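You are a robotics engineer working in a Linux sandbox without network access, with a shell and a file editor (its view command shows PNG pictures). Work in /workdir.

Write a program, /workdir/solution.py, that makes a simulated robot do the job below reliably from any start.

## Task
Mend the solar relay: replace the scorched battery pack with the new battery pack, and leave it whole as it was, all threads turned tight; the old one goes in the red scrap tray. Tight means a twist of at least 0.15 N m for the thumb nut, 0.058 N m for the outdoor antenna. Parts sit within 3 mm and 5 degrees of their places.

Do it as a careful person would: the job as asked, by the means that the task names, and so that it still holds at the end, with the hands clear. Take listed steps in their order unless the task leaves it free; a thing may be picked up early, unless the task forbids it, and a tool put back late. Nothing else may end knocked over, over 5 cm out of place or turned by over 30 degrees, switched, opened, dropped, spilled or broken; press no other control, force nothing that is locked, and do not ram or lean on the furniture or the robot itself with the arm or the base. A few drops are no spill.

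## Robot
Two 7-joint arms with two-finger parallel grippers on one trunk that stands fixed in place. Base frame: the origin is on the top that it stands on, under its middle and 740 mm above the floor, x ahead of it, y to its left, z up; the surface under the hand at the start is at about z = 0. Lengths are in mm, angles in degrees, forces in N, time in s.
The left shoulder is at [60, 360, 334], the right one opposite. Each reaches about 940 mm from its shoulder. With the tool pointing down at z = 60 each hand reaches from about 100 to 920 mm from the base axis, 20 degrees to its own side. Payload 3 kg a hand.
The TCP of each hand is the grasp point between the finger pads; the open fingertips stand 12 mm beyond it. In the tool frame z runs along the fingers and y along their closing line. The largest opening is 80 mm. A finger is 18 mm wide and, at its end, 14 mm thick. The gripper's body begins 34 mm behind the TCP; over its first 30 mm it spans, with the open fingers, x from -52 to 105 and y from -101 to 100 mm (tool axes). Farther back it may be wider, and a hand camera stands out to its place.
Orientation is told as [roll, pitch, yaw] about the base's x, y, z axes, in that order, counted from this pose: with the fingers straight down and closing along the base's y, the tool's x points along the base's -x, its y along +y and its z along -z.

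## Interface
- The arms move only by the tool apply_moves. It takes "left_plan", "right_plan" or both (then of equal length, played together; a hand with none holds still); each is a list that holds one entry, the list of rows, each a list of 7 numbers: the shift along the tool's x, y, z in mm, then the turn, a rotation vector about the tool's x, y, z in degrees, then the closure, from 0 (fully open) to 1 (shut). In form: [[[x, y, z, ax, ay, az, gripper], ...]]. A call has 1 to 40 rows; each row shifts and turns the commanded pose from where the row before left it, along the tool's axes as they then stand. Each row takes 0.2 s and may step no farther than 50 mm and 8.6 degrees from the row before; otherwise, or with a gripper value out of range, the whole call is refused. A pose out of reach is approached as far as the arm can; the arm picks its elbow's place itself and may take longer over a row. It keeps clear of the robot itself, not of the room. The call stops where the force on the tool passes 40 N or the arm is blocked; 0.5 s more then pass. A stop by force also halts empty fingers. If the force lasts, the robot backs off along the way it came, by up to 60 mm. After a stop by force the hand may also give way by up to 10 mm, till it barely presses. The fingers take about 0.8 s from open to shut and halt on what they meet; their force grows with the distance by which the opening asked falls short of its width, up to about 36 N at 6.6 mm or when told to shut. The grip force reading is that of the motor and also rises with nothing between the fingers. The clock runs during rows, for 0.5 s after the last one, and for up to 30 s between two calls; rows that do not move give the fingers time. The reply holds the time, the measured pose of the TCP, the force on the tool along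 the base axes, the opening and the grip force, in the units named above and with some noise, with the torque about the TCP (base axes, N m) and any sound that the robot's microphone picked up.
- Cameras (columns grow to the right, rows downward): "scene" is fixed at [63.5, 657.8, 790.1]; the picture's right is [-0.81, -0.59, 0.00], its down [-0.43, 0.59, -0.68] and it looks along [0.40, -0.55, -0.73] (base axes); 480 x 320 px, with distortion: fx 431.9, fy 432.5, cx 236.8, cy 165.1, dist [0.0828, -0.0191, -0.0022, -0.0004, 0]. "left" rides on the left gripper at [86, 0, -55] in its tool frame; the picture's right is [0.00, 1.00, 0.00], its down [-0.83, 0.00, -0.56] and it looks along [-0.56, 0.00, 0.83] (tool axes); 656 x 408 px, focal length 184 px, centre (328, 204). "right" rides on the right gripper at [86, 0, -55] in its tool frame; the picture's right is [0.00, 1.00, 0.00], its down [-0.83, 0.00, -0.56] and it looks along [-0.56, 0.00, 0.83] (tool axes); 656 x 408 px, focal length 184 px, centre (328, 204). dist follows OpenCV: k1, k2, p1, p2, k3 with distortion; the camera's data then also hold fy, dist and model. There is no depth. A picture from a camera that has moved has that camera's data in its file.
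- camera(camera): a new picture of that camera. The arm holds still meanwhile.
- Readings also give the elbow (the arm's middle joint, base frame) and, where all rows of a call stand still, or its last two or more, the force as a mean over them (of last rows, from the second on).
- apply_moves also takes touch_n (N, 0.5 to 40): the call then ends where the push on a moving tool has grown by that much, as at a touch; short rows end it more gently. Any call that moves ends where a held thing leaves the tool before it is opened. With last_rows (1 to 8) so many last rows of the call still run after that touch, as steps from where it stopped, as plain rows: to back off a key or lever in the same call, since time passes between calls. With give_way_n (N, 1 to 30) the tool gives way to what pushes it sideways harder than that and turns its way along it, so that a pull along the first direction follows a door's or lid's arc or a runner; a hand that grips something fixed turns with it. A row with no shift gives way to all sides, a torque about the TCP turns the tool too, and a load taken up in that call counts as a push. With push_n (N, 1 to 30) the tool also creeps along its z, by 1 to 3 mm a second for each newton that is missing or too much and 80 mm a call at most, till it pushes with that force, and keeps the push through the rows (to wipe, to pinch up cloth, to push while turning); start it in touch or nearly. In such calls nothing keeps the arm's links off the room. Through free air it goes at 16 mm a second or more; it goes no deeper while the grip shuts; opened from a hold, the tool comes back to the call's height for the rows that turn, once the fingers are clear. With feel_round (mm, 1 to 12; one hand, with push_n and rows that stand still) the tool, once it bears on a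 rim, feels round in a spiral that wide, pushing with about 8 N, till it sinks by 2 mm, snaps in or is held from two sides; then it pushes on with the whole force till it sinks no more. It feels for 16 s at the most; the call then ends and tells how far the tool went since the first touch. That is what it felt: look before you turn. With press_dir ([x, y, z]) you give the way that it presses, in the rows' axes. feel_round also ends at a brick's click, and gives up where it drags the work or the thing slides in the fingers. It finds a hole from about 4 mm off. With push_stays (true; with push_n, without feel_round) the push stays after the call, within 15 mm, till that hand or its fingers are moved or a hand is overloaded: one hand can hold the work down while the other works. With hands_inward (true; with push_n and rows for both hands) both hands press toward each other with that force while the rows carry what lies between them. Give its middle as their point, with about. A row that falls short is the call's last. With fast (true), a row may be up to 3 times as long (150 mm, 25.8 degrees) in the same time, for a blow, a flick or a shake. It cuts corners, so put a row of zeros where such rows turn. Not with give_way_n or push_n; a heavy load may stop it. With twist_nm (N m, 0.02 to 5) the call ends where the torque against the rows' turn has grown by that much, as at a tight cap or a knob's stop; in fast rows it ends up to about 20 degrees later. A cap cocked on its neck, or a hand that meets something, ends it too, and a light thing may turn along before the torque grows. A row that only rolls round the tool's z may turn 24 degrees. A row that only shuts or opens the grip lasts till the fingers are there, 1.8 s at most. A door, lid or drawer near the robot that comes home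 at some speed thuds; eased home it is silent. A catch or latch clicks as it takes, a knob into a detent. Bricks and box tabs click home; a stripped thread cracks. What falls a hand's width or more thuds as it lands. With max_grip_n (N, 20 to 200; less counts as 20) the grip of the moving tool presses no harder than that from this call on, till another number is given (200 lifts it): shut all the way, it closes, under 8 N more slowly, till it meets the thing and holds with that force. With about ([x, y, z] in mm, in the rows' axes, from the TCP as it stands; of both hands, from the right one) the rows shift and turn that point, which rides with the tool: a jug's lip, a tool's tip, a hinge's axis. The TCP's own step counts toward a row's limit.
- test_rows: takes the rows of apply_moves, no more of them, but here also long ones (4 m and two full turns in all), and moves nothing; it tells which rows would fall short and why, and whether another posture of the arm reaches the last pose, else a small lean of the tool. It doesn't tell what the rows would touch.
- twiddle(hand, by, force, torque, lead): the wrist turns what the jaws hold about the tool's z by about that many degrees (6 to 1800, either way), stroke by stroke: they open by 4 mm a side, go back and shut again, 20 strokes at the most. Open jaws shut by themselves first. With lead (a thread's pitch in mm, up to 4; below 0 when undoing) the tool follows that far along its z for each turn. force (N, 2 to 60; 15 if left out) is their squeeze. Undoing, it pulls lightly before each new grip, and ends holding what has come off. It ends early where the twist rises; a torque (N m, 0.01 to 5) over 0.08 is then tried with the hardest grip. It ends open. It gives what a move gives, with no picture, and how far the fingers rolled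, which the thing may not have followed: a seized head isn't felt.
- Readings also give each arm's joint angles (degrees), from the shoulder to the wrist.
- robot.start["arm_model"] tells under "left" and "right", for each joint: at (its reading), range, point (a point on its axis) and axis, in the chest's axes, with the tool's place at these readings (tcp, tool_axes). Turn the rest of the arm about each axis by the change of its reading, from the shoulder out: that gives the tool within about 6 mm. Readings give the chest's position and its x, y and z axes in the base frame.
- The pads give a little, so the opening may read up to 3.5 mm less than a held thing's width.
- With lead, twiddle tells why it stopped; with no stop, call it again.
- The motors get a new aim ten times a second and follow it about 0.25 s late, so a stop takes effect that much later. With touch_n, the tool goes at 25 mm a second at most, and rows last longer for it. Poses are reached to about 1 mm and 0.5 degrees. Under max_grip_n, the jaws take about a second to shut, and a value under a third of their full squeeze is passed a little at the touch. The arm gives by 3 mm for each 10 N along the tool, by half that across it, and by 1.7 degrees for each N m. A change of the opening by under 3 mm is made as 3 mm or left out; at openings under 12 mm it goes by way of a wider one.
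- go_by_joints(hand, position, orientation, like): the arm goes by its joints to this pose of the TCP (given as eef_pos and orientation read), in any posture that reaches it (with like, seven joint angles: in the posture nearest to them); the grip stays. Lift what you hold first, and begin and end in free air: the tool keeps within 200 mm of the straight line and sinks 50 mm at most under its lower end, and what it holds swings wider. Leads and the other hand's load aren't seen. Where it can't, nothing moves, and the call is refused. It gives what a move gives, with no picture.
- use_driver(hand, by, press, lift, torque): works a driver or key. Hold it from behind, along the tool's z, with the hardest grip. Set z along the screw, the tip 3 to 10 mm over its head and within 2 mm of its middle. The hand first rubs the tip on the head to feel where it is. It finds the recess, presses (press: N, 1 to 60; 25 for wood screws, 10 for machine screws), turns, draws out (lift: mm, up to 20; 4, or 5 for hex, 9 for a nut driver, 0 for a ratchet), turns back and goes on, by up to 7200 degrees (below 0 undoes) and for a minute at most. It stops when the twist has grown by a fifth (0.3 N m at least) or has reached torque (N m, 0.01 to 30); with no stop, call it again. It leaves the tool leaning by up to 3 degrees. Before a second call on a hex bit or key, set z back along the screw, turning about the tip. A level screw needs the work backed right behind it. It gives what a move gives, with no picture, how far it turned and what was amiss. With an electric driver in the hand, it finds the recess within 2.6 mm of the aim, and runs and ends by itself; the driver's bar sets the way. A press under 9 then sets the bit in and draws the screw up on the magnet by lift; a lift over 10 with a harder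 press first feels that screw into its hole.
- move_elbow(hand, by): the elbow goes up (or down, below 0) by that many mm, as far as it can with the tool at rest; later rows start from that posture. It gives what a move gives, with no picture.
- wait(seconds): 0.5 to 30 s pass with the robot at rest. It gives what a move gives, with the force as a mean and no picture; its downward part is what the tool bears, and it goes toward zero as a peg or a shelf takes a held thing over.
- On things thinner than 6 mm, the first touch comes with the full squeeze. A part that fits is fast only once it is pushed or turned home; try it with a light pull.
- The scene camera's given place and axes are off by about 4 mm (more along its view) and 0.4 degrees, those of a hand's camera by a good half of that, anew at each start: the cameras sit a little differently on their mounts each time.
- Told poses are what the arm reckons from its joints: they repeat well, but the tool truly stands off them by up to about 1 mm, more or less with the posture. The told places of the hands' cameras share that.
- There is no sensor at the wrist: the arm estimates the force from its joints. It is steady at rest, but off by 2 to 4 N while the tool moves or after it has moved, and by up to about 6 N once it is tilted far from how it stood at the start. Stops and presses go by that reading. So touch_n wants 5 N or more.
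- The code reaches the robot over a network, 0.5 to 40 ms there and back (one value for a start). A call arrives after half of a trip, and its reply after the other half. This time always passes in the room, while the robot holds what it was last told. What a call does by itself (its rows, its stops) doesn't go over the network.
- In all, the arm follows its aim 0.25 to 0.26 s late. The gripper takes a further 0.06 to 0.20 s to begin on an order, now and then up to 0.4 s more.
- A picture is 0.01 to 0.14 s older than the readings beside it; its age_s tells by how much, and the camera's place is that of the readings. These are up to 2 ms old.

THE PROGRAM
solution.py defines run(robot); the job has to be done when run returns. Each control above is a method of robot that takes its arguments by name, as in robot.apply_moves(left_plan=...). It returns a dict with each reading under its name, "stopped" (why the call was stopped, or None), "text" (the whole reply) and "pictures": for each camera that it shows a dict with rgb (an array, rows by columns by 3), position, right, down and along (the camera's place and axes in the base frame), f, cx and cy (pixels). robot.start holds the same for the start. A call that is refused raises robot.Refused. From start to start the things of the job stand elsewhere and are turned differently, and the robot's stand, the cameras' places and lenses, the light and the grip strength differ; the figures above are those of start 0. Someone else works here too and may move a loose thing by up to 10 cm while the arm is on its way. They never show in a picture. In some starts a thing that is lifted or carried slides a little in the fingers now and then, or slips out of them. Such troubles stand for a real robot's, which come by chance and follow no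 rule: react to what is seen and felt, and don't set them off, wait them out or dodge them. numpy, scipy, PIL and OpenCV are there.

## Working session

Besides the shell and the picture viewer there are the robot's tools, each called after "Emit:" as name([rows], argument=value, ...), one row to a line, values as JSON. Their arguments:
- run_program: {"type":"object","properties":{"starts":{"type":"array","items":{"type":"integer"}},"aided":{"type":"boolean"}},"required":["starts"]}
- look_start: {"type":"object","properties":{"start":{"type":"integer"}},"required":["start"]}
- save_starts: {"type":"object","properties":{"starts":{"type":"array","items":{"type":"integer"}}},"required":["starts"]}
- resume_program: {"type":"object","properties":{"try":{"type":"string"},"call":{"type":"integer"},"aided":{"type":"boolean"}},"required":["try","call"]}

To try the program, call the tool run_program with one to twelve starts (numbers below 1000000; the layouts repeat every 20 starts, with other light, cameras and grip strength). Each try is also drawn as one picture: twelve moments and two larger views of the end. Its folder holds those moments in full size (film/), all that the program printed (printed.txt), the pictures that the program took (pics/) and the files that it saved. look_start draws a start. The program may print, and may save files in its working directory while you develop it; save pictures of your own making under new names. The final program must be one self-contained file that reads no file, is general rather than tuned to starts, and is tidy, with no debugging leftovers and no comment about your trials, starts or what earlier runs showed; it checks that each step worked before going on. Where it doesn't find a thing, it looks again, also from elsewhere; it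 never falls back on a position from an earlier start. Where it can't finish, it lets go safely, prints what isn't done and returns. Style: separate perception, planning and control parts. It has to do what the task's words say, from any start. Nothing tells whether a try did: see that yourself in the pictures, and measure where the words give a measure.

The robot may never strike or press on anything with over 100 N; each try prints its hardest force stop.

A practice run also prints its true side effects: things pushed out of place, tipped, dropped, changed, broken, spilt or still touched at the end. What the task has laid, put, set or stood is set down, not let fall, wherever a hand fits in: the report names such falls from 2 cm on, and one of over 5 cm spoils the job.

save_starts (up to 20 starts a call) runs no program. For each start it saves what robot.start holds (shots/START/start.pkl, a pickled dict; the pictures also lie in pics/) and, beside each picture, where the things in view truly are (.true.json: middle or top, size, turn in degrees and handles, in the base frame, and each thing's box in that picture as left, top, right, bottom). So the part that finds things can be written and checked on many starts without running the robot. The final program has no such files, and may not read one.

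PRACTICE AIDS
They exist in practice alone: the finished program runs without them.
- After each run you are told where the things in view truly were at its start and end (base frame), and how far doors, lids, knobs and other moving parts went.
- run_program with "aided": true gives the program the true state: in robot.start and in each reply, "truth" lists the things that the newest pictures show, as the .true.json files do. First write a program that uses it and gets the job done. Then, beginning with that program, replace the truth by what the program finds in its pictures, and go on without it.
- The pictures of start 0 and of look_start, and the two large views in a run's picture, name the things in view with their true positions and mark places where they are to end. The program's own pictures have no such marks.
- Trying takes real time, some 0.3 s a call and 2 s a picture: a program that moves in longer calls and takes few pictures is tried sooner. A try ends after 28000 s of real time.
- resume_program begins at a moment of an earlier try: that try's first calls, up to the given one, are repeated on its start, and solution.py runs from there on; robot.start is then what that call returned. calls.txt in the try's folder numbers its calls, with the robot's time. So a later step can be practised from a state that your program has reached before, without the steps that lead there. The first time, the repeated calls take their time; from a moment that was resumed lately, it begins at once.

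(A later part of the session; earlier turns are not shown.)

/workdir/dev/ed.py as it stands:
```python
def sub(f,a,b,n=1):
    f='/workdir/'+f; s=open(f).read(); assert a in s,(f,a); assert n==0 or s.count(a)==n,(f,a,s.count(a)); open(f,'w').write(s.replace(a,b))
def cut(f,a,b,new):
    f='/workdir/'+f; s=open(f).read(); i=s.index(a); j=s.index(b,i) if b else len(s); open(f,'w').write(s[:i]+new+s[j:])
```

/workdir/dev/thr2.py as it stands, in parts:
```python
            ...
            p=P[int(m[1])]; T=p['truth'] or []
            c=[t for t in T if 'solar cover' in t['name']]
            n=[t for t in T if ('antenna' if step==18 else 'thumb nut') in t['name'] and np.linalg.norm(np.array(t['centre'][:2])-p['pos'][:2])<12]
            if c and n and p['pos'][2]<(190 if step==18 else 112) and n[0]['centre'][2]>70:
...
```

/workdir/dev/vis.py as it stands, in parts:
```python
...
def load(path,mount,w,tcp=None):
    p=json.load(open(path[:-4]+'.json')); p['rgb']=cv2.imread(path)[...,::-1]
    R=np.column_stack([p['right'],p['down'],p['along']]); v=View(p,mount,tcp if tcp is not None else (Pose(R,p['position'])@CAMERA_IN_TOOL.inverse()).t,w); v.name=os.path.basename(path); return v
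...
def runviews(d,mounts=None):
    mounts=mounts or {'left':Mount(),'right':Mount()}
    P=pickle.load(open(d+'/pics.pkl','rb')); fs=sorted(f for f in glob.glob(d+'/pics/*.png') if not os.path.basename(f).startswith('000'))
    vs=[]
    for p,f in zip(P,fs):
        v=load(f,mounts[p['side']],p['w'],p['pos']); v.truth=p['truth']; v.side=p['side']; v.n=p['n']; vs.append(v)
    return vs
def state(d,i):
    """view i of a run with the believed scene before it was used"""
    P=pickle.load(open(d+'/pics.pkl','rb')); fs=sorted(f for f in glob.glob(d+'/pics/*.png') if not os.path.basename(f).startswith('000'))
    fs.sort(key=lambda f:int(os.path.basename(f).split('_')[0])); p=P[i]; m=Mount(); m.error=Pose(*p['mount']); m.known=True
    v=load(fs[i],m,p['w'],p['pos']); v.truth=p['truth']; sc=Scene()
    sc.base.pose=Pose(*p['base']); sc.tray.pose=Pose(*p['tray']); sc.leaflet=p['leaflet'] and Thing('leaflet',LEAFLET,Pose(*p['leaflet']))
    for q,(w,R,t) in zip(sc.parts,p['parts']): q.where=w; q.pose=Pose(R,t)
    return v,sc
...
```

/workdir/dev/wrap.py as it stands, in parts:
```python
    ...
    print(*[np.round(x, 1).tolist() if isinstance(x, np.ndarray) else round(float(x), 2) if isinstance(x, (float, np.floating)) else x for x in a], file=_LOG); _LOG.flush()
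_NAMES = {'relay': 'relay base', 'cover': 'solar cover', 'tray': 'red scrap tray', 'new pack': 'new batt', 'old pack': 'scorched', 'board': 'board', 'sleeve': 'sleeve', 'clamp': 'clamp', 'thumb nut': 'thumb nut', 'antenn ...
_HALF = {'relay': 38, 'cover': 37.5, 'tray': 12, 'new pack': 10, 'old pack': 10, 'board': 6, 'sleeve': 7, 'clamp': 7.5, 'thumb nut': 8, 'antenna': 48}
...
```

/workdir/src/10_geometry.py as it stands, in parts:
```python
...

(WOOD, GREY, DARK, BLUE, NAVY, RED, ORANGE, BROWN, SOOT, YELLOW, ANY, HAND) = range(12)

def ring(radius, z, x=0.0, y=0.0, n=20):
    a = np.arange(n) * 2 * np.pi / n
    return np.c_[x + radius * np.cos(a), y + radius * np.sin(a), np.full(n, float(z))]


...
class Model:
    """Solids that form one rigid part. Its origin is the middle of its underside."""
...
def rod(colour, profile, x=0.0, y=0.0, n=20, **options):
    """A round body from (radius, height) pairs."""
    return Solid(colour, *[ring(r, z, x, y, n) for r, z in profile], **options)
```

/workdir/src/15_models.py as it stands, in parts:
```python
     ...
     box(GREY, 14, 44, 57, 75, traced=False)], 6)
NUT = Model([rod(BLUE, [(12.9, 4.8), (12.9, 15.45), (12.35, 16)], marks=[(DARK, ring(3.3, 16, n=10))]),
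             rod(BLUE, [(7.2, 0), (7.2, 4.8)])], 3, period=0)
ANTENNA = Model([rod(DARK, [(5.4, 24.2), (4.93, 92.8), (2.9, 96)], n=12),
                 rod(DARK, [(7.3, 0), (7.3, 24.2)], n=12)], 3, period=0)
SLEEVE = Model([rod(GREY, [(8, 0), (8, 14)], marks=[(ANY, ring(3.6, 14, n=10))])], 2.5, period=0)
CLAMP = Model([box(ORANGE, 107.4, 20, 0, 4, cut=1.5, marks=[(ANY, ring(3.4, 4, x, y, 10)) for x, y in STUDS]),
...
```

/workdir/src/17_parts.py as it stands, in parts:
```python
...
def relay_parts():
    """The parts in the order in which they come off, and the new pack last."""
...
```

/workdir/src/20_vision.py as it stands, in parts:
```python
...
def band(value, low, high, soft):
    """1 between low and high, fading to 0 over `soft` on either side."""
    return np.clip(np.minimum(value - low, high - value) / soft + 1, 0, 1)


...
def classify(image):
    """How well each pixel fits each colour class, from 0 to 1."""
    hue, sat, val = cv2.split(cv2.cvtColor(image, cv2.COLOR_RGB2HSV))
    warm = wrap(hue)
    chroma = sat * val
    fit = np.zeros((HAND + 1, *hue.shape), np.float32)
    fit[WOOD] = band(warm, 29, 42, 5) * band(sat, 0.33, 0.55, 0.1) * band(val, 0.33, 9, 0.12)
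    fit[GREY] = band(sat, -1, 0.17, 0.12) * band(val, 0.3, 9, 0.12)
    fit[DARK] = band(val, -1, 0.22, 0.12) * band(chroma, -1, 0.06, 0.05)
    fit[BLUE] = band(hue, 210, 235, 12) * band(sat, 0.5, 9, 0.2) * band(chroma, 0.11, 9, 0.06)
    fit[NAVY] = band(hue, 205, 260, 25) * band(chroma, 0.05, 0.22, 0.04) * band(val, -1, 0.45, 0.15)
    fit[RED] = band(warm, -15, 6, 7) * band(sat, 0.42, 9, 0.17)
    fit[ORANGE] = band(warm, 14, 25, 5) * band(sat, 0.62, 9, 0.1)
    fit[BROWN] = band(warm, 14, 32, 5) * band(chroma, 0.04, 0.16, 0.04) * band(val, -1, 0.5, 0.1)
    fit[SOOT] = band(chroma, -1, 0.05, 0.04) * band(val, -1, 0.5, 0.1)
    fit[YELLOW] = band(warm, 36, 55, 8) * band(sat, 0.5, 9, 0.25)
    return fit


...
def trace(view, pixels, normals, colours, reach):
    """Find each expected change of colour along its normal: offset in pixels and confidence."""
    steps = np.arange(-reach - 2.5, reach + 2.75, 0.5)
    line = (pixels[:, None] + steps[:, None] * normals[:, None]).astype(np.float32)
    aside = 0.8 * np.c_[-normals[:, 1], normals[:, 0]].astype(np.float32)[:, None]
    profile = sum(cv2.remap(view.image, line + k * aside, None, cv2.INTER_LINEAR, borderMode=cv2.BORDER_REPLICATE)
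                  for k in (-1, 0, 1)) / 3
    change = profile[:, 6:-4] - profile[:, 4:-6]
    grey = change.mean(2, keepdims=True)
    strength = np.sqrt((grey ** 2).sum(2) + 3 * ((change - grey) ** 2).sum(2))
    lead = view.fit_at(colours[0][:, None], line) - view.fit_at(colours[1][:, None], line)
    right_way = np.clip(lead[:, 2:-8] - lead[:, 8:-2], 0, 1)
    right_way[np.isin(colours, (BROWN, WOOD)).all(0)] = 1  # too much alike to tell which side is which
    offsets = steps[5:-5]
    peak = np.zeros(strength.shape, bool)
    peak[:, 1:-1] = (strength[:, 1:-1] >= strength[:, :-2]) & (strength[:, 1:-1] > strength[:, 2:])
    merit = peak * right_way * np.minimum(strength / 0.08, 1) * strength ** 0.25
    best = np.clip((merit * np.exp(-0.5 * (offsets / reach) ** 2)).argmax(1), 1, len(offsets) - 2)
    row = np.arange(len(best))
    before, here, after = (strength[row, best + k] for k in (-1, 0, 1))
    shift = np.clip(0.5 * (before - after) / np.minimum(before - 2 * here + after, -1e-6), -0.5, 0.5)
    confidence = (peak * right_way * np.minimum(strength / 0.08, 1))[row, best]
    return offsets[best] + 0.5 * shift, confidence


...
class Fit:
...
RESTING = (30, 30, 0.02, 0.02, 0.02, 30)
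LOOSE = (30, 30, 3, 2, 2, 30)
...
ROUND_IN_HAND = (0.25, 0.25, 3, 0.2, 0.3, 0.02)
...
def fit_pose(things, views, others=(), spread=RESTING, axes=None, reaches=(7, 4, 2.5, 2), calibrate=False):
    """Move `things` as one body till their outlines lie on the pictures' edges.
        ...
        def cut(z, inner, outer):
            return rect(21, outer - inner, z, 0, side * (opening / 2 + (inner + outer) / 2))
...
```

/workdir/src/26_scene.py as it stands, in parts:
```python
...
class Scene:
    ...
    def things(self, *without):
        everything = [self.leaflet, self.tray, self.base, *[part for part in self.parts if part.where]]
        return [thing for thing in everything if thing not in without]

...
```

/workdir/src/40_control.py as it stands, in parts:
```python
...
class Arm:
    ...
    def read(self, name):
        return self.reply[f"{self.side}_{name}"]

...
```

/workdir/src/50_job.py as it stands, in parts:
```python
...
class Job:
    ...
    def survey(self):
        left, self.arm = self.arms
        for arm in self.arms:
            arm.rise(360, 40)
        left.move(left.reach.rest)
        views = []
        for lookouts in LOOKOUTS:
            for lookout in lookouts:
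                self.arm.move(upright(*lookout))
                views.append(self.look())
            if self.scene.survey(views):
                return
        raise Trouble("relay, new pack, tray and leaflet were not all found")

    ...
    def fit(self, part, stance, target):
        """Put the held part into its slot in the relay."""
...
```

View /workdir/pics/m.png

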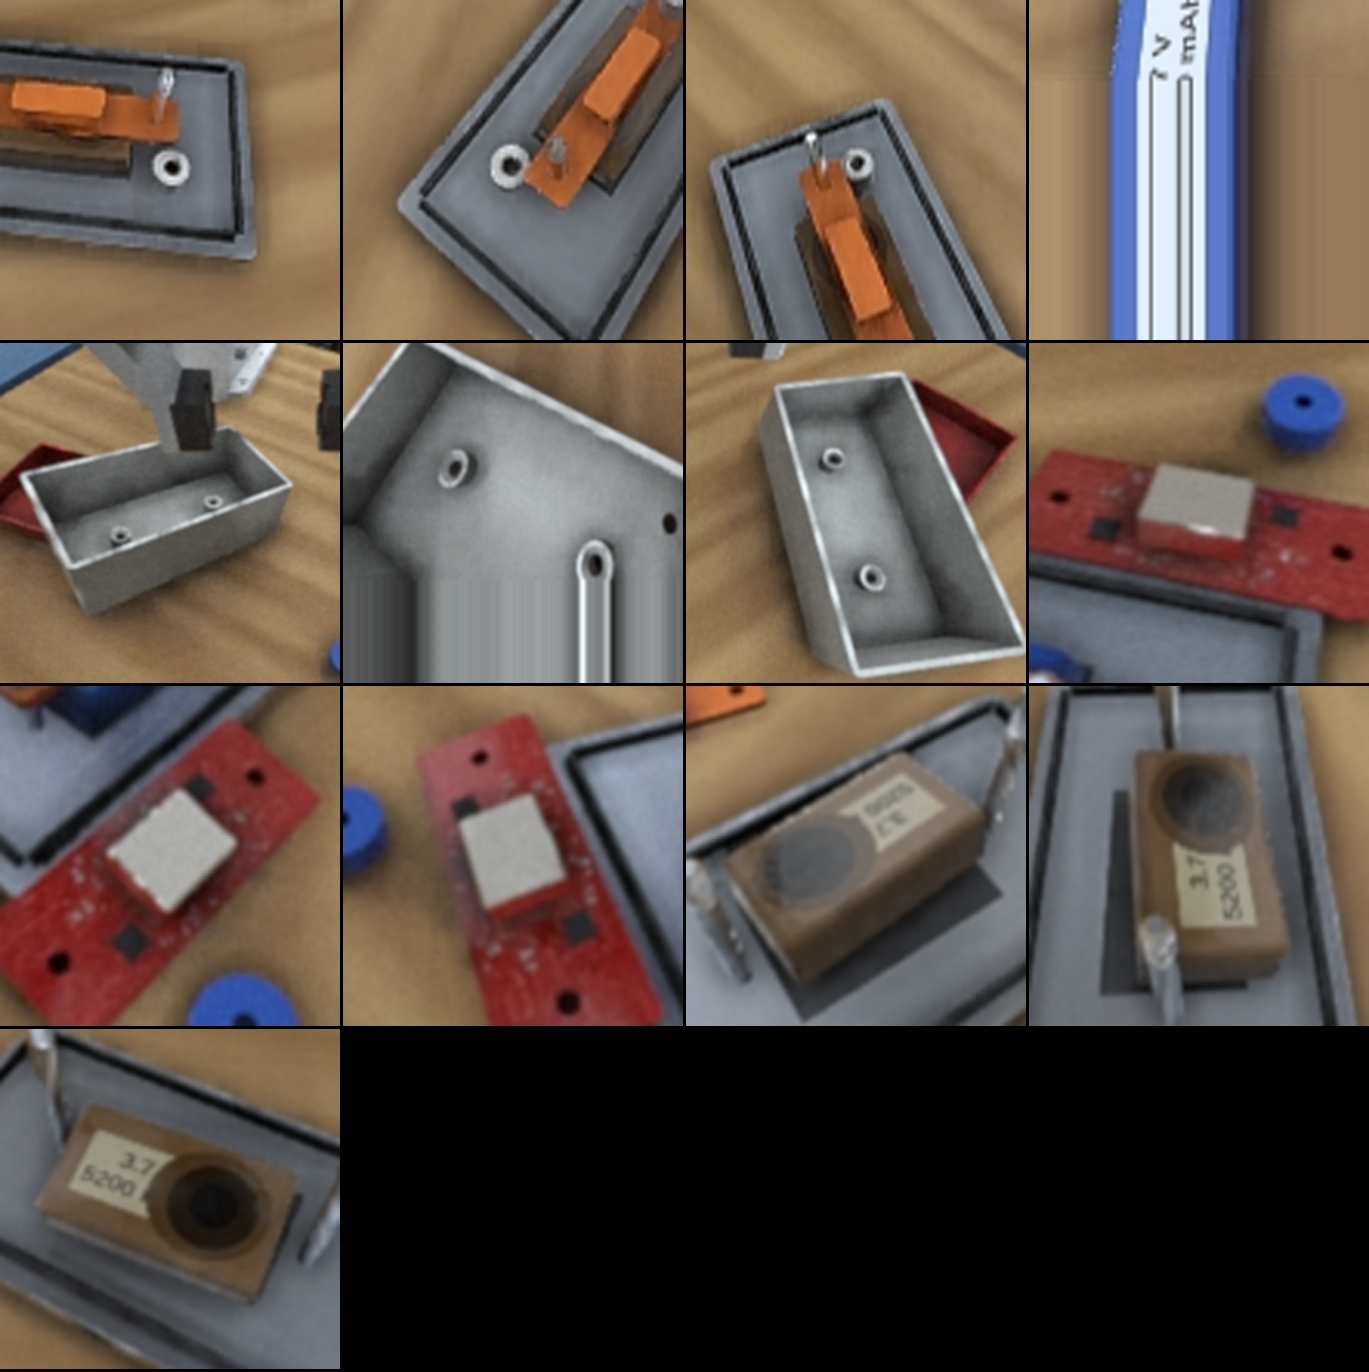

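```bash
cd /workdir && python3 - <<'E'
exec(open('dev/ed.py').read())
sub('src/10_geometry.py','(WOOD, GREY, DARK, BLUE, NAVY, RED, ORANGE, BROWN, SOOT, YELLOW, ANY, HAND) = range(12)','(WOOD, GREY, WHITE, DARK, HOLE, BLUE, NAVY, RED, ORANGE, BROWN, SOOT, YELLOW, ANY, HAND) = range(14)')
f='src/20_vision.py'
sub(f,'    fit[GREY] = band(','    fit[GREY] = fit[WHITE] = band(')
sub(f,'    fit[BLUE] =','    fit[HOLE] = np.maximum(band(val, -1, 0.22, 0.1), band(val / cv2.dilate(val, np.ones((9, 9))).clip(0.1), -1, 0.5, 0.2))\n    fit[BLUE] =')
sub(f,'''    right_way[np.isin(colours, (BROWN, WOOD)).all(0)] = 1  # too much alike to tell which side is which
''','''    for alike in ((BROWN, WOOD), (WHITE, GREY)):
        right_way[np.isin(colours, alike).all(0)] = 1
''')
f='src/15_models.py'
cut(f,'NUT = Model','ANTENNA =','''NUT = Model([rod(BLUE, [(12.9, 4.8), (12.9, 15.45), (12.35, 16)], marks=[(HOLE, ring(3, 16, n=10))]),
             rod(BLUE, [(7.2, 0), (7.2, 4.8)]), rod(HOLE, [(3, -0.01), (3, 0.01)], n=10)], 3, period=0)
''')
cut(f,'SLEEVE = Model','CLAMP =','''SLEEVE = Model([rod(WHITE, [(8, 0), (8, 14)], marks=[(HOLE, ring(3.2, 14, n=10))]),
                rod(HOLE, [(3.2, -0.01), (3.2, 0.01)], n=10)], 2.5, period=0)
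''')
E
git -C /workdir status >/dev/null 2>&1 || echo nogit; cat > dev/reg.py <<'E'
# regression: refit each resting/held small part in saved pictures
exec(open('/workdir/dev/vis.py').read())
from multiprocessing import Pool
import collections
def log(*a): pass
def report(*a): pass
NAMES=sys.argv[1].split(',')
TN={'thumb nut':'thumb nut','sleeve':'sleeve','antenna':'antenna','cover':'solar cover','board':'board','clamp':'clamp','old pack':'scorched','new pack':'new batt'}
HALF={'cover':37.5,'new pack':10,'old pack':10,'board':6,'sleeve':7,'clamp':7.5,'thumb nut':8,'antenna':48}
def one(d):
    P=pickle.load(open(d+'/pics.pkl','rb')); out=[]
    for i,p in enumerate(P):
        if 'parts' not in p or i<8 or not p['truth']: continue
        near=[k for k,(w,R,t) in enumerate(p['parts']) if w and np.linalg.norm(t[:2]-p['pos'][:2])<12 and p['pos'][2]-t[2]<150]
        near=[k for k in near if relay_parts()[k].name in NAMES]
        if not near: continue
        v,sc=state(d,i)
        for k in near:
            q=sc.parts[k]; ts=[t for t in v.truth if TN[q.name] in t['name'] and 'centre' in t and np.linalg.norm(np.array(t['centre'])-q.centre)<8]
            if not ts or (q.name=='sleeve' and q.where=='relay' and sc.parts[4].where=='relay'): continue
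            o=sc.things(q); held=q.where=='hand'
            f=fit_pose([q],[v],o,ROUND_IN_HAND if held else LOOSE if q.where=='relay' else RESTING,v.hand.pose.R if held else None)
            out.append(((q.name,q.where,'close' if p['pos'][2]-q.pose.t[2]<q.height+10 else 'far'),f.quality,f.edges,f.area,*(v.hand.pose.R.T@(f.pose@(0,0,HALF[q.name])-ts[0]['centre']))))
    return out
with Pool(2) as p: R=sum(p.map(one,sys.argv[2:]),[])
for k in sorted({r[0] for r in R}):
    a=np.array([r[1:] for r in R if r[0]==k]); np.set_printoptions(precision=2,suppress=True)
    print(k,len(a),'q,e,a med',np.median(a[:,:3],0),'min',a[:,:3].min(0),'err',a[:,3:].mean(0),'sd',a[:,3:].std(0))
E
export OMP_NUM_THREADS=1; python3 dev/reg.py "thumb nut,sleeve" runs/035_*
mkdir -p /tmp/old && cp -r src /tmp/new_src && sed -i 's/(HOLE, ring(3, 16/(DARK, ring(3.3, 16/; s/rod(WHITE, \[(8, 0), (8, 14)\], marks=\[(HOLE, ring(3.2/rod(GREY, [(8, 0), (8, 14)], marks=[(ANY, ring(3.6/' src/15_models.py && echo OLD && python3 dev/reg.py "thumb nut,sleeve" runs/035_*; cp /tmp/new_src/15_models.py src/; rm -r /tmp/new_src
```

```text
nogit
('sleeve', 'hand', 'close') 59 q,e,a med [0.5  0.59 0.86] min [0.39 0.47 0.74] err [0.1  0.02 0.1 ] sd [0.48 0.4  0.44]
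('sleeve', 'relay', 'close') 24 q,e,a med [0.64 0.8  0.82] min [0.14 0.25 0.54] err [ 0.7   0.15 -0.52] sd [0.64 0.45 0.37]
('sleeve', 'relay', 'far') 87 q,e,a med [0.58 0.74 0.78] min [0.13 0.31 0.4 ] err [ 1.32  0.1  -1.92] sd [1.07 0.49 0.99]
('sleeve', 'table', 'close') 27 q,e,a med [0.58 0.67 0.86] min [0.26 0.38 0.7 ] err [ 0.   -0.08 -0.  ] sd [0.38 0.39 0.  ]
('sleeve', 'table', 'far') 55 q,e,a med [0.85 0.91 0.94] min [0.03 0.12 0.27] err [ 0.19 -0.19 -0.  ] sd [0.5  1.51 0.01]
('thumb nut', 'hand', 'close') 48 q,e,a med [0.87 1.   0.9 ] min [0.59 0.73 0.69] err [-0.15  0.06  0.03] sd [0.48 0.43 0.37]
('thumb nut', 'relay', 'close') 48 q,e,a med [0.88 0.92 0.96] min [0.66 0.77 0.81] err [-0.73  0.01  0.53] sd [0.59 0.45 0.3 ]
('thumb nut', 'relay', 'far') 48 q,e,a med [0.89 0.97 0.91] min [0.7  0.84 0.82] err [-0.5   0.03  0.56] sd [0.5  0.36 0.36]
('thumb nut', 'table', 'close') 25 q,e,a med [0.69 0.82 0.82] min [0.32 0.63 0.48] err [-0.04 -0.02 -0.  ] sd [0.47 0.43 0.  ]
('thumb nut', 'table', 'far') 49 q,e,a med [0.79 0.91 0.87] min [0.58 0.72 0.77] err [ 0.   -0.04 -0.  ] sd [0.37 0.4  0.  ]
OLD
('sleeve', 'hand', 'close') 59 q,e,a med [0.55 0.7  0.84] min [0.37 0.47 0.68] err [0.1  0.02 0.11] sd [0.48 0.39 0.45]
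('sleeve', 'relay', 'close') 24 q,e,a med [0.69 0.78 0.89] min [0.26 0.42 0.56] err [ 0.68  0.17 -0.51] sd [0.64 0.46 0.39]
('sleeve', 'relay', 'far') 87 q,e,a med [0.61 0.68 0.92] min [0.29 0.42 0.68] err [ 1.24  0.11 -1.87] sd [0.69 0.47 0.98]
('sleeve', 'table', 'close') 27 q,e,a med [0.56 0.69 0.85] min [0.29 0.43 0.66] err [ 0.02 -0.07 -0.  ] sd [0.39 0.39 0.  ]
('sleeve', 'table', 'far') 55 q,e,a med [0.85 0.9  0.94] min [0.02 0.12 0.2 ] err [ 0.17 -0.18 -0.  ] sd [0.46 1.54 0.01]
('thumb nut', 'hand', 'close') 48 q,e,a med [0.74 1.   0.8 ] min [0.42 0.52 0.65] err [-0.19  0.06  0.06] sd [0.47 0.43 0.37]
('thumb nut', 'relay', 'close') 48 q,e,a med [0.71 0.86 0.83] min [0.45 0.55 0.74] err [-0.69  0.01  0.48] sd [0.61 0.44 0.34]
('thumb nut', 'relay', 'far') 48 q,e,a med [0.63 0.81 0.78] min [0.48 0.62 0.72] err [-0.53  0.05  0.57] sd [0.51 0.38 0.28]
('thumb nut', 'table', 'close') 25 q,e,a med [0.46 0.69 0.71] min [0.29 0.52 0.44] err [-0.03 -0.02 -0.  ] sd [0.46 0.43 0.  ]
('thumb nut', 'table', 'far') 49 q,e,a med [0.52 0.73 0.72] min [0.39 0.57 0.65] err [-0.08 -0.04 -0.  ] sd [0.39 0.4  0.  ]
```

```bash
cd /workdir; ls; wc -l src/*.py; cat build.sh; cat src/00_head.py src/10_geometry.py src/15_models.py src/17_parts.py
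```

```text
__pycache__
build.sh
dev
pics
runs
shots
solution.py
src
start0
   37 src/00_head.py
  157 src/10_geometry.py
   40 src/15_models.py
   69 src/17_parts.py
  256 src/20_vision.py
  130 src/22_search.py
   70 src/24_table.py
  195 src/26_scene.py
  345 src/30_planning.py
  185 src/40_control.py
  475 src/50_job.py
 1959 total
#!/bin/sh
# ./build.sh dev | final
cd /workdir
if [ "$1" = final ]; then cat src/*.py | grep -v '# DEV$' > solution.py; else cat src/*.py dev/wrap.py > solution.py; fi
python3 -m py_compile solution.py && wc -l solution.py
"""Mend the solar relay: open it, swap the battery pack and close it again.

The program has five parts:
  geometry    rigid poses and solid models of the things on the table
  perception  finds those models in the pictures of the hand cameras
  planning    chooses arms, grips, carrying heights and places to lay parts
  control     turns goals into rows for one arm
  job         the steps of the repair, each checked before the next
Lengths are in mm, angles in degrees, forces in N.
"""
import contextlib
import functools
import itertools
import math

import cv2
import numpy as np
from scipy.spatial import ConvexHull
from scipy.spatial.transform import Rotation


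class Trouble(Exception):
    """A step has failed."""


class Retry(Trouble):
    """Something is not as it was thought to be; the move has to be planned anew."""


class Blocked(Trouble):
    """The arm was stopped on a way that should have been free."""


class Lost(Trouble):
    """The hand no longer holds what it should."""


# =============================================================================
# Geometry
# =============================================================================

def turn(vector):
    """Rotation matrix of a rotation vector in degrees."""
    return Rotation.from_rotvec(np.asarray(vector, float), degrees=True).as_matrix()


def wrap(angle, period=360.0):
    return (angle + period / 2) % period - period / 2


def unit(v):
    return v / np.maximum(np.linalg.norm(v, axis=-1, keepdims=True), 1e-9)


class Pose:
    """A rigid transform; `a @ b` chains poses or moves points."""

    def __init__(self, R=None, t=(0, 0, 0)):
        self.R = np.eye(3) if R is None else R
        self.t = np.array(t, float)

    @staticmethod
    def flat(x, y, z=0.0, yaw=0.0):
        return Pose(turn([0, 0, yaw]), (x, y, z))

    def __matmul__(self, other):
        if isinstance(other, Pose):
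            return Pose(self.R @ other.R, self.R @ other.t + self.t)
        return np.asarray(other, float) @ self.R.T + self.t

    def inverse(self):
        return Pose(self.R.T, -self.R.T @ self.t)

    def shifted(self, x=0.0, y=0.0, z=0.0):
        return Pose(self.R, self.t + (x, y, z))

    @property
    def yaw(self):
        return math.degrees(math.atan2(self.R[1, 0], self.R[0, 0]))

    @property
    def tilt(self):
        return math.degrees(math.acos(np.clip(self.R[2, 2], -1, 1)))


(WOOD, GREY, WHITE, DARK, HOLE, BLUE, NAVY, RED, ORANGE, BROWN, SOOT, YELLOW, ANY, HAND) = range(14)


def ring(radius, z, x=0.0, y=0.0, n=20):
    a = np.arange(n) * 2 * np.pi / n
    return np.c_[x + radius * np.cos(a), y + radius * np.sin(a), np.full(n, float(z))]


def rect(lx, ly, z, x=0.0, y=0.0, cut=0.0):
    """A level rectangle, anticlockwise, with its corners cut off by `cut`."""
    a, b = lx / 2, ly / 2
    half = [(a, cut - b), (a, b - cut), (a - cut, b), (cut - a, b)] if cut else [(a, -b), (a, b)]
    return np.array([(x + s * p, y + s * q, z) for s in (1, -1) for p, q in half], float)


def along_edge(a, b, spacing):
    n = max(1, round(float(np.linalg.norm(b - a)) / spacing))
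    return a + np.outer((np.arange(n) + 0.5) / n, b - a)


class Solid:
    """A convex body lofted through level outlines. Marks are patches on its top."""

    def __init__(self, colour, *outlines, marks=(), traced=True):
        self.colour, self.outlines, self.marks, self.traced = colour, outlines, marks, traced
        self.corners = np.vstack(outlines)
        self.centre = self.corners.mean(0)
        self.radius = np.linalg.norm(self.corners - self.centre, axis=1).max()
        n = len(outlines[0])
        self.faces = [outlines[0][::-1], outlines[-1]]
        for low, high in zip(outlines, outlines[1:]):
            self.faces += [np.array([low[i], low[(i + 1) % n], high[(i + 1) % n], high[i]]) for i in range(n)]
        self.normals = unit(np.array([np.cross(f[2] - f[0], f[1] - f[-1]) * -1 for f in self.faces]))
        self.offsets = np.array([f[0] @ m for f, m in zip(self.faces, self.normals)])

    def edges(self):
        """Each edge as its two ends and the normals of the faces that meet there."""
        n, levels, normals = len(self.outlines[0]), len(self.outlines), self.normals
        for k, outline in enumerate(self.outlines):
            for i in range(n):
                below = normals[0] if k == 0 else normals[2 + (k - 1) * n + i]
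                above = normals[1] if k == levels - 1 else normals[2 + k * n + i]
                yield outline[i], outline[(i + 1) % n], below, above
                if k < levels - 1:
                    yield outline[i], self.outlines[k + 1][i], above, normals[2 + k * n + (i - 1) % n]
        for _, outline in self.marks:
            for a, b in zip(outline, np.roll(outline, -1, 0)):
                yield a, b, normals[1], -normals[1]

    def colour_at(self, points, on_top):
        colours = np.full(len(points), self.colour)
        for colour, outline in self.marks:
            sides = np.roll(outline, -1, 0) - outline
            gap = points[:, None, :2] - outline[:, :2]
            inside = (sides[:, 0] * gap[..., 1] - sides[:, 1] * gap[..., 0] >= 0).all(1)
            colours[inside & on_top] = colour
        return colours

    def hit(self, origin, rays):
        """Where rays enter the body: distance (inf for a miss) and face."""
        slope = rays @ self.normals.T
        slope[np.abs(slope) < 1e-9] = 1e-9
        reach = (self.offsets - self.normals @ origin) / slope
        entering = np.where(slope < 0, reach, -np.inf)
        near, far = entering.max(1), np.where(slope > 0, reach, np.inf).min(1)
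        return np.where((near < far) & (near > 0), near, np.inf), entering.argmax(1)


class Model:
    """Solids that form one rigid part. Its origin is the middle of its underside."""

    def __init__(self, solids, spacing=4.0, period=360.0):
        self.solids, self.period = solids, period
        self.colour = solids[0].colour
        self.corners = np.vstack([s.corners for s in solids])
        self.centre = (self.corners.min(0) + self.corners.max(0)) / 2
        self.radius = np.linalg.norm(self.corners - self.centre, axis=1).max()
        self.height = self.corners[:, 2].max()
        rows = [(p, unit(b - a), n1, n2) for s in solids if s.traced for a, b, n1, n2 in s.edges()
                for p in along_edge(a, b, spacing)]
        self.points, self.tangents, self.left, self.right = np.array(rows).reshape(-1, 4, 3).transpose(1, 0, 2)


class Thing:
    """A model at a pose in the base frame."""

    def __init__(self, name, model, pose):
        self.name, self.model, self.pose = name, model, pose

    def at(self, pose):
        return Thing(self.name, self.model, pose)

    @property
    def centre(self):
        return self.pose @ self.model.centre


def box(colour, lx, ly, z0, z1, x=0.0, y=0.0, cut=0.0, bevel=0.0, **options):
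    outlines = [rect(lx, ly, z0, x, y, cut), rect(lx, ly, z1 - bevel, x, y, cut)]
    if bevel:
        outlines.append(rect(lx - 2 * bevel, ly - 2 * bevel, z1, x, y, cut))
    return Solid(colour, *outlines, **options)


def rod(colour, profile, x=0.0, y=0.0, n=20, **options):
    """A round body from (radius, height) pairs."""
    return Solid(colour, *[ring(r, z, x, y, n) for r, z in profile], **options)


STUDS = ((44, 0), (-44, 0))
POST = (-70, 26)
STUD_TOP = 76
PITCH = 1.0
ALL_ROUND = tuple(range(0, 360, 15))

BASE = Model(
    [box(GREY, 184.3, 100, 5, 10, cut=3, bevel=0.7, marks=[(ANY, rect(72, 41.6, 10))])]
    + [box(DARK, 164.3, 3.4, 10, 13.35, y=side * 42.3) for side in (1, -1)]
    + [box(DARK, 3.4, 80, 10, 13.35, x=side * 84.4) for side in (1, -1)]
    + [rod(ANY, [(3, 10), (3, STUD_TOP)], x, y, 8, traced=False) for x, y in STUDS]
    + [rod(ANY, [(4, 10), (4, STUD_TOP)], *POST, 8, traced=False)], 6)
COVER = Model(
    [box(GREY, 180.3, 96, 0, 57, cut=2, bevel=0.4,
         marks=[(NAVY, rect(125.1, 17.6, 57, 10.1, side * 35.1)) for side in (1, -1)]
         + [(DARK, ring(3.6, 57, x, y, 10)) for x, y in STUDS] + [(DARK, ring(4.15, 57, *POST, 10))]),
     box(GREY, 14, 44, 57, 75, traced=False)], 6)
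NUT = Model([rod(BLUE, [(12.9, 4.8), (12.9, 15.45), (12.35, 16)], marks=[(HOLE, ring(3, 16, n=10))]),
             rod(BLUE, [(7.2, 0), (7.2, 4.8)]), rod(HOLE, [(3, -0.01), (3, 0.01)], n=10)], 3, period=0)
ANTENNA = Model([rod(DARK, [(5.4, 24.2), (4.93, 92.8), (2.9, 96)], n=12),
                 rod(DARK, [(7.3, 0), (7.3, 24.2)], n=12)], 3, period=0)
SLEEVE = Model([rod(WHITE, [(8, 0), (8, 14)], marks=[(HOLE, ring(3.2, 14, n=10))]),
                rod(HOLE, [(3.2, -0.01), (3.2, 0.01)], n=10)], 2.5, period=0)
CLAMP = Model([box(ORANGE, 107.4, 20, 0, 4, cut=1.5, marks=[(ANY, ring(3.4, 4, x, y, 10)) for x, y in STUDS]),
               box(ORANGE, 39.1, 13, 4, 15, bevel=0.4)], 3, period=180)
BOARD = Model([box(RED, 111.5, 43.9, 0, 1.6, cut=1.5, marks=[(ANY, ring(3.7, 1.6, x, y, 10)) for x, y in STUDS]),
               box(RED, 30.5, 23.9, 1.6, 12.25, marks=[(GREY, rect(30.3, 23.7, 12.25))])], 4, period=180)
NEW_PACK = Model([box(BLUE, 67.9, 37.8, 0, 20, cut=1.5, bevel=1.7,
                      marks=[(GREY, rect(39.3, 20, 20, -7)), (YELLOW, rect(7.7, 16.6, 20, 22.6))])], 3)
OLD_PACK = Model([box(BROWN, 67.6, 37.3, 0, 20, cut=1.5, bevel=1.9,
                      marks=[(GREY, rect(23, 20, 20, -15.3)), (SOOT, ring(12.5, 20, 13.5))])], 3)
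TRAY_FLOOR = 4
TRAY = Model([box(RED, 139.3, 99.5, 0, TRAY_FLOOR, cut=3, traced=False)]
             + [box(RED, 135, 3.3, TRAY_FLOOR, 23.6, y=side * 48.1) for side in (1, -1)]
             + [box(RED, 3.3, 95, TRAY_FLOOR, 23.6, x=side * 68) for side in (1, -1)], 6, period=180)
LEAFLET = Model([Solid(GREY, rect(420, 170, 0, y=-11), rect(420, 2, 265, y=39))], 14)
FIXTURES = [Thing("robot", Model([rod(ANY, [(radius, 0), (radius, 900)], traced=False)]), Pose.flat(x, y))
            for x, y, radius in ((0, 0, 55), (60, 360, 100), (60, -360, 100))]


DOWN = np.diag([-1.0, 1.0, -1.0])
LYING, OVER = (0, 90, 0), (0, 180, 0)


class Grip:
    """The tool's pose in a part's frame, with the jaws' opening on the way there and their reading on the part.

    proper: the part can be fitted with it. cost: how much less it is liked than the usual grip.
    """

    def __init__(self, pose, opening, width, proper=False, cost=0.0):
        self.pose, self.opening, self.width, self.proper, self.cost = pose, opening, width, proper, cost


class Part(Thing):
    """A part of the relay.

    slot: its place in the relay. height, opening, width, yaws: of its usual grip from above.
    ways: the turns, other than upright, in which it can lie; those that are soonest set right come first.
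    holds: where else it can be pinched, as a point, the yaw of the closing line and the width.
    turns, torque: of its thread, if it has one, and the twist at which that is tight (N m).
    where: "relay" (fitted), "studs" (loose in its slot), "table" (upright), "astray", "tray", "hand" or None.
    """

    def __init__(self, name, model, slot, height, opening, width, yaws=ALL_ROUND, ways=(), holds=(),
                 turns=0, torque=0.0):
        super().__init__(name, model, Pose())
        self.slot, self.where = Pose.flat(*slot), "relay"
        self.height, self.opening, self.width, self.yaws = height, opening, width, yaws
        self.ways, self.holds = [turn(way) for way in ((0, 0, 0), *ways)], holds
        self.turns, self.torque = turns, torque

    def upright_grips(self, proper=True):
        shifts = (0, 20, -20) if self.model in (OLD_PACK, NEW_PACK) else (0,)
        return [Grip(Pose.flat(shift, 0, self.height, yaw) @ Pose(DOWN), opening, self.width, proper and not shift,
                     5 * abs(shift) + 8 * (self.opening - opening))
                for yaw in (self.yaws if self.model.period else [0]) for shift in shifts
                for opening in (self.opening, self.width + 6)]

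    def leaning_grips(self):
        """Grips from all sides of each hold, the deep ones best."""
        for point, yaw, width in self.holds:
            for side in (0, 180) if self.model.period else (0,):
                for lean in range(0, 360, 6):
                    for back in (0, 4, 8, 12):
                        pose = Pose.flat(*point, yaw + side) @ Pose(DOWN @ turn([0, lean, 0])) @ Pose(t=(0, 0, -back))
                        yield Grip(pose, min(80, width + 11), width, cost=200 + 6 * back)


def relay_parts():
    """The parts in the order in which they come off, and the new pack last."""
    pack = dict(yaws=(0, 180), ways=[(90, 0, 0), (-90, 0, 0), LYING, (0, -90, 0), OVER],
                holds=[((0, 0, 10), 0, 37.4), ((0, 0, 10), 90, 67.6)])
    return [
        Part("antenna", ANTENNA, (*POST, 67), 71, 22, 9.6, ways=[(0, 92, 0)], holds=[((0, 0, 68), 0, 9.6)],
             turns=3, torque=0.058),
        *[Part("thumb nut", NUT, (*stud, 67), 14.5, 32, 24.4, ways=[LYING, OVER], holds=[((0, 0, 10.4), 0, 24.4)],
               turns=6, torque=0.15) for stud in STUDS],
        Part("cover", COVER, (0, 0, 10), 71, 32, 13.9, (90, 270), holds=[((0, 0, 70), 90, 13.9)]),
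        Part("board", BOARD, (0, 0, 48), 15.3, 42, 22.9, (0, 180), [OVER],
             [((x, 0, 3), 0, 43.5) for x in (0, 35, -35)] + [((0, 0, 8), 0, 22.9), ((0, 0, 8), 90, 30)]),
        *[Part("sleeve", SLEEVE, (*stud, 34), 14.5, 28, 15.1, (0, 180), [LYING], [((0, 0, 8), 0, 15.1)])
          for stud in STUDS],
        Part("clamp", CLAMP, (0, 0, 30), 17.3, 28, 13.0, (0, 180), [(105, 0, 0), (-105, 0, 0), OVER],
             [((x, 0, 3), 0, 19.6) for x in (0, 35, -35)] + [((0, 0, 10), 0, 13.0), ((0, 0, 12), 90, 38.8)]),
        Part("old pack", OLD_PACK, (0, 0, 10), 23.4, 54, 37.4, **pack),
        Part("new pack", NEW_PACK, (0, 0, 10), 23.4, 54, 37.4, **pack)]
```

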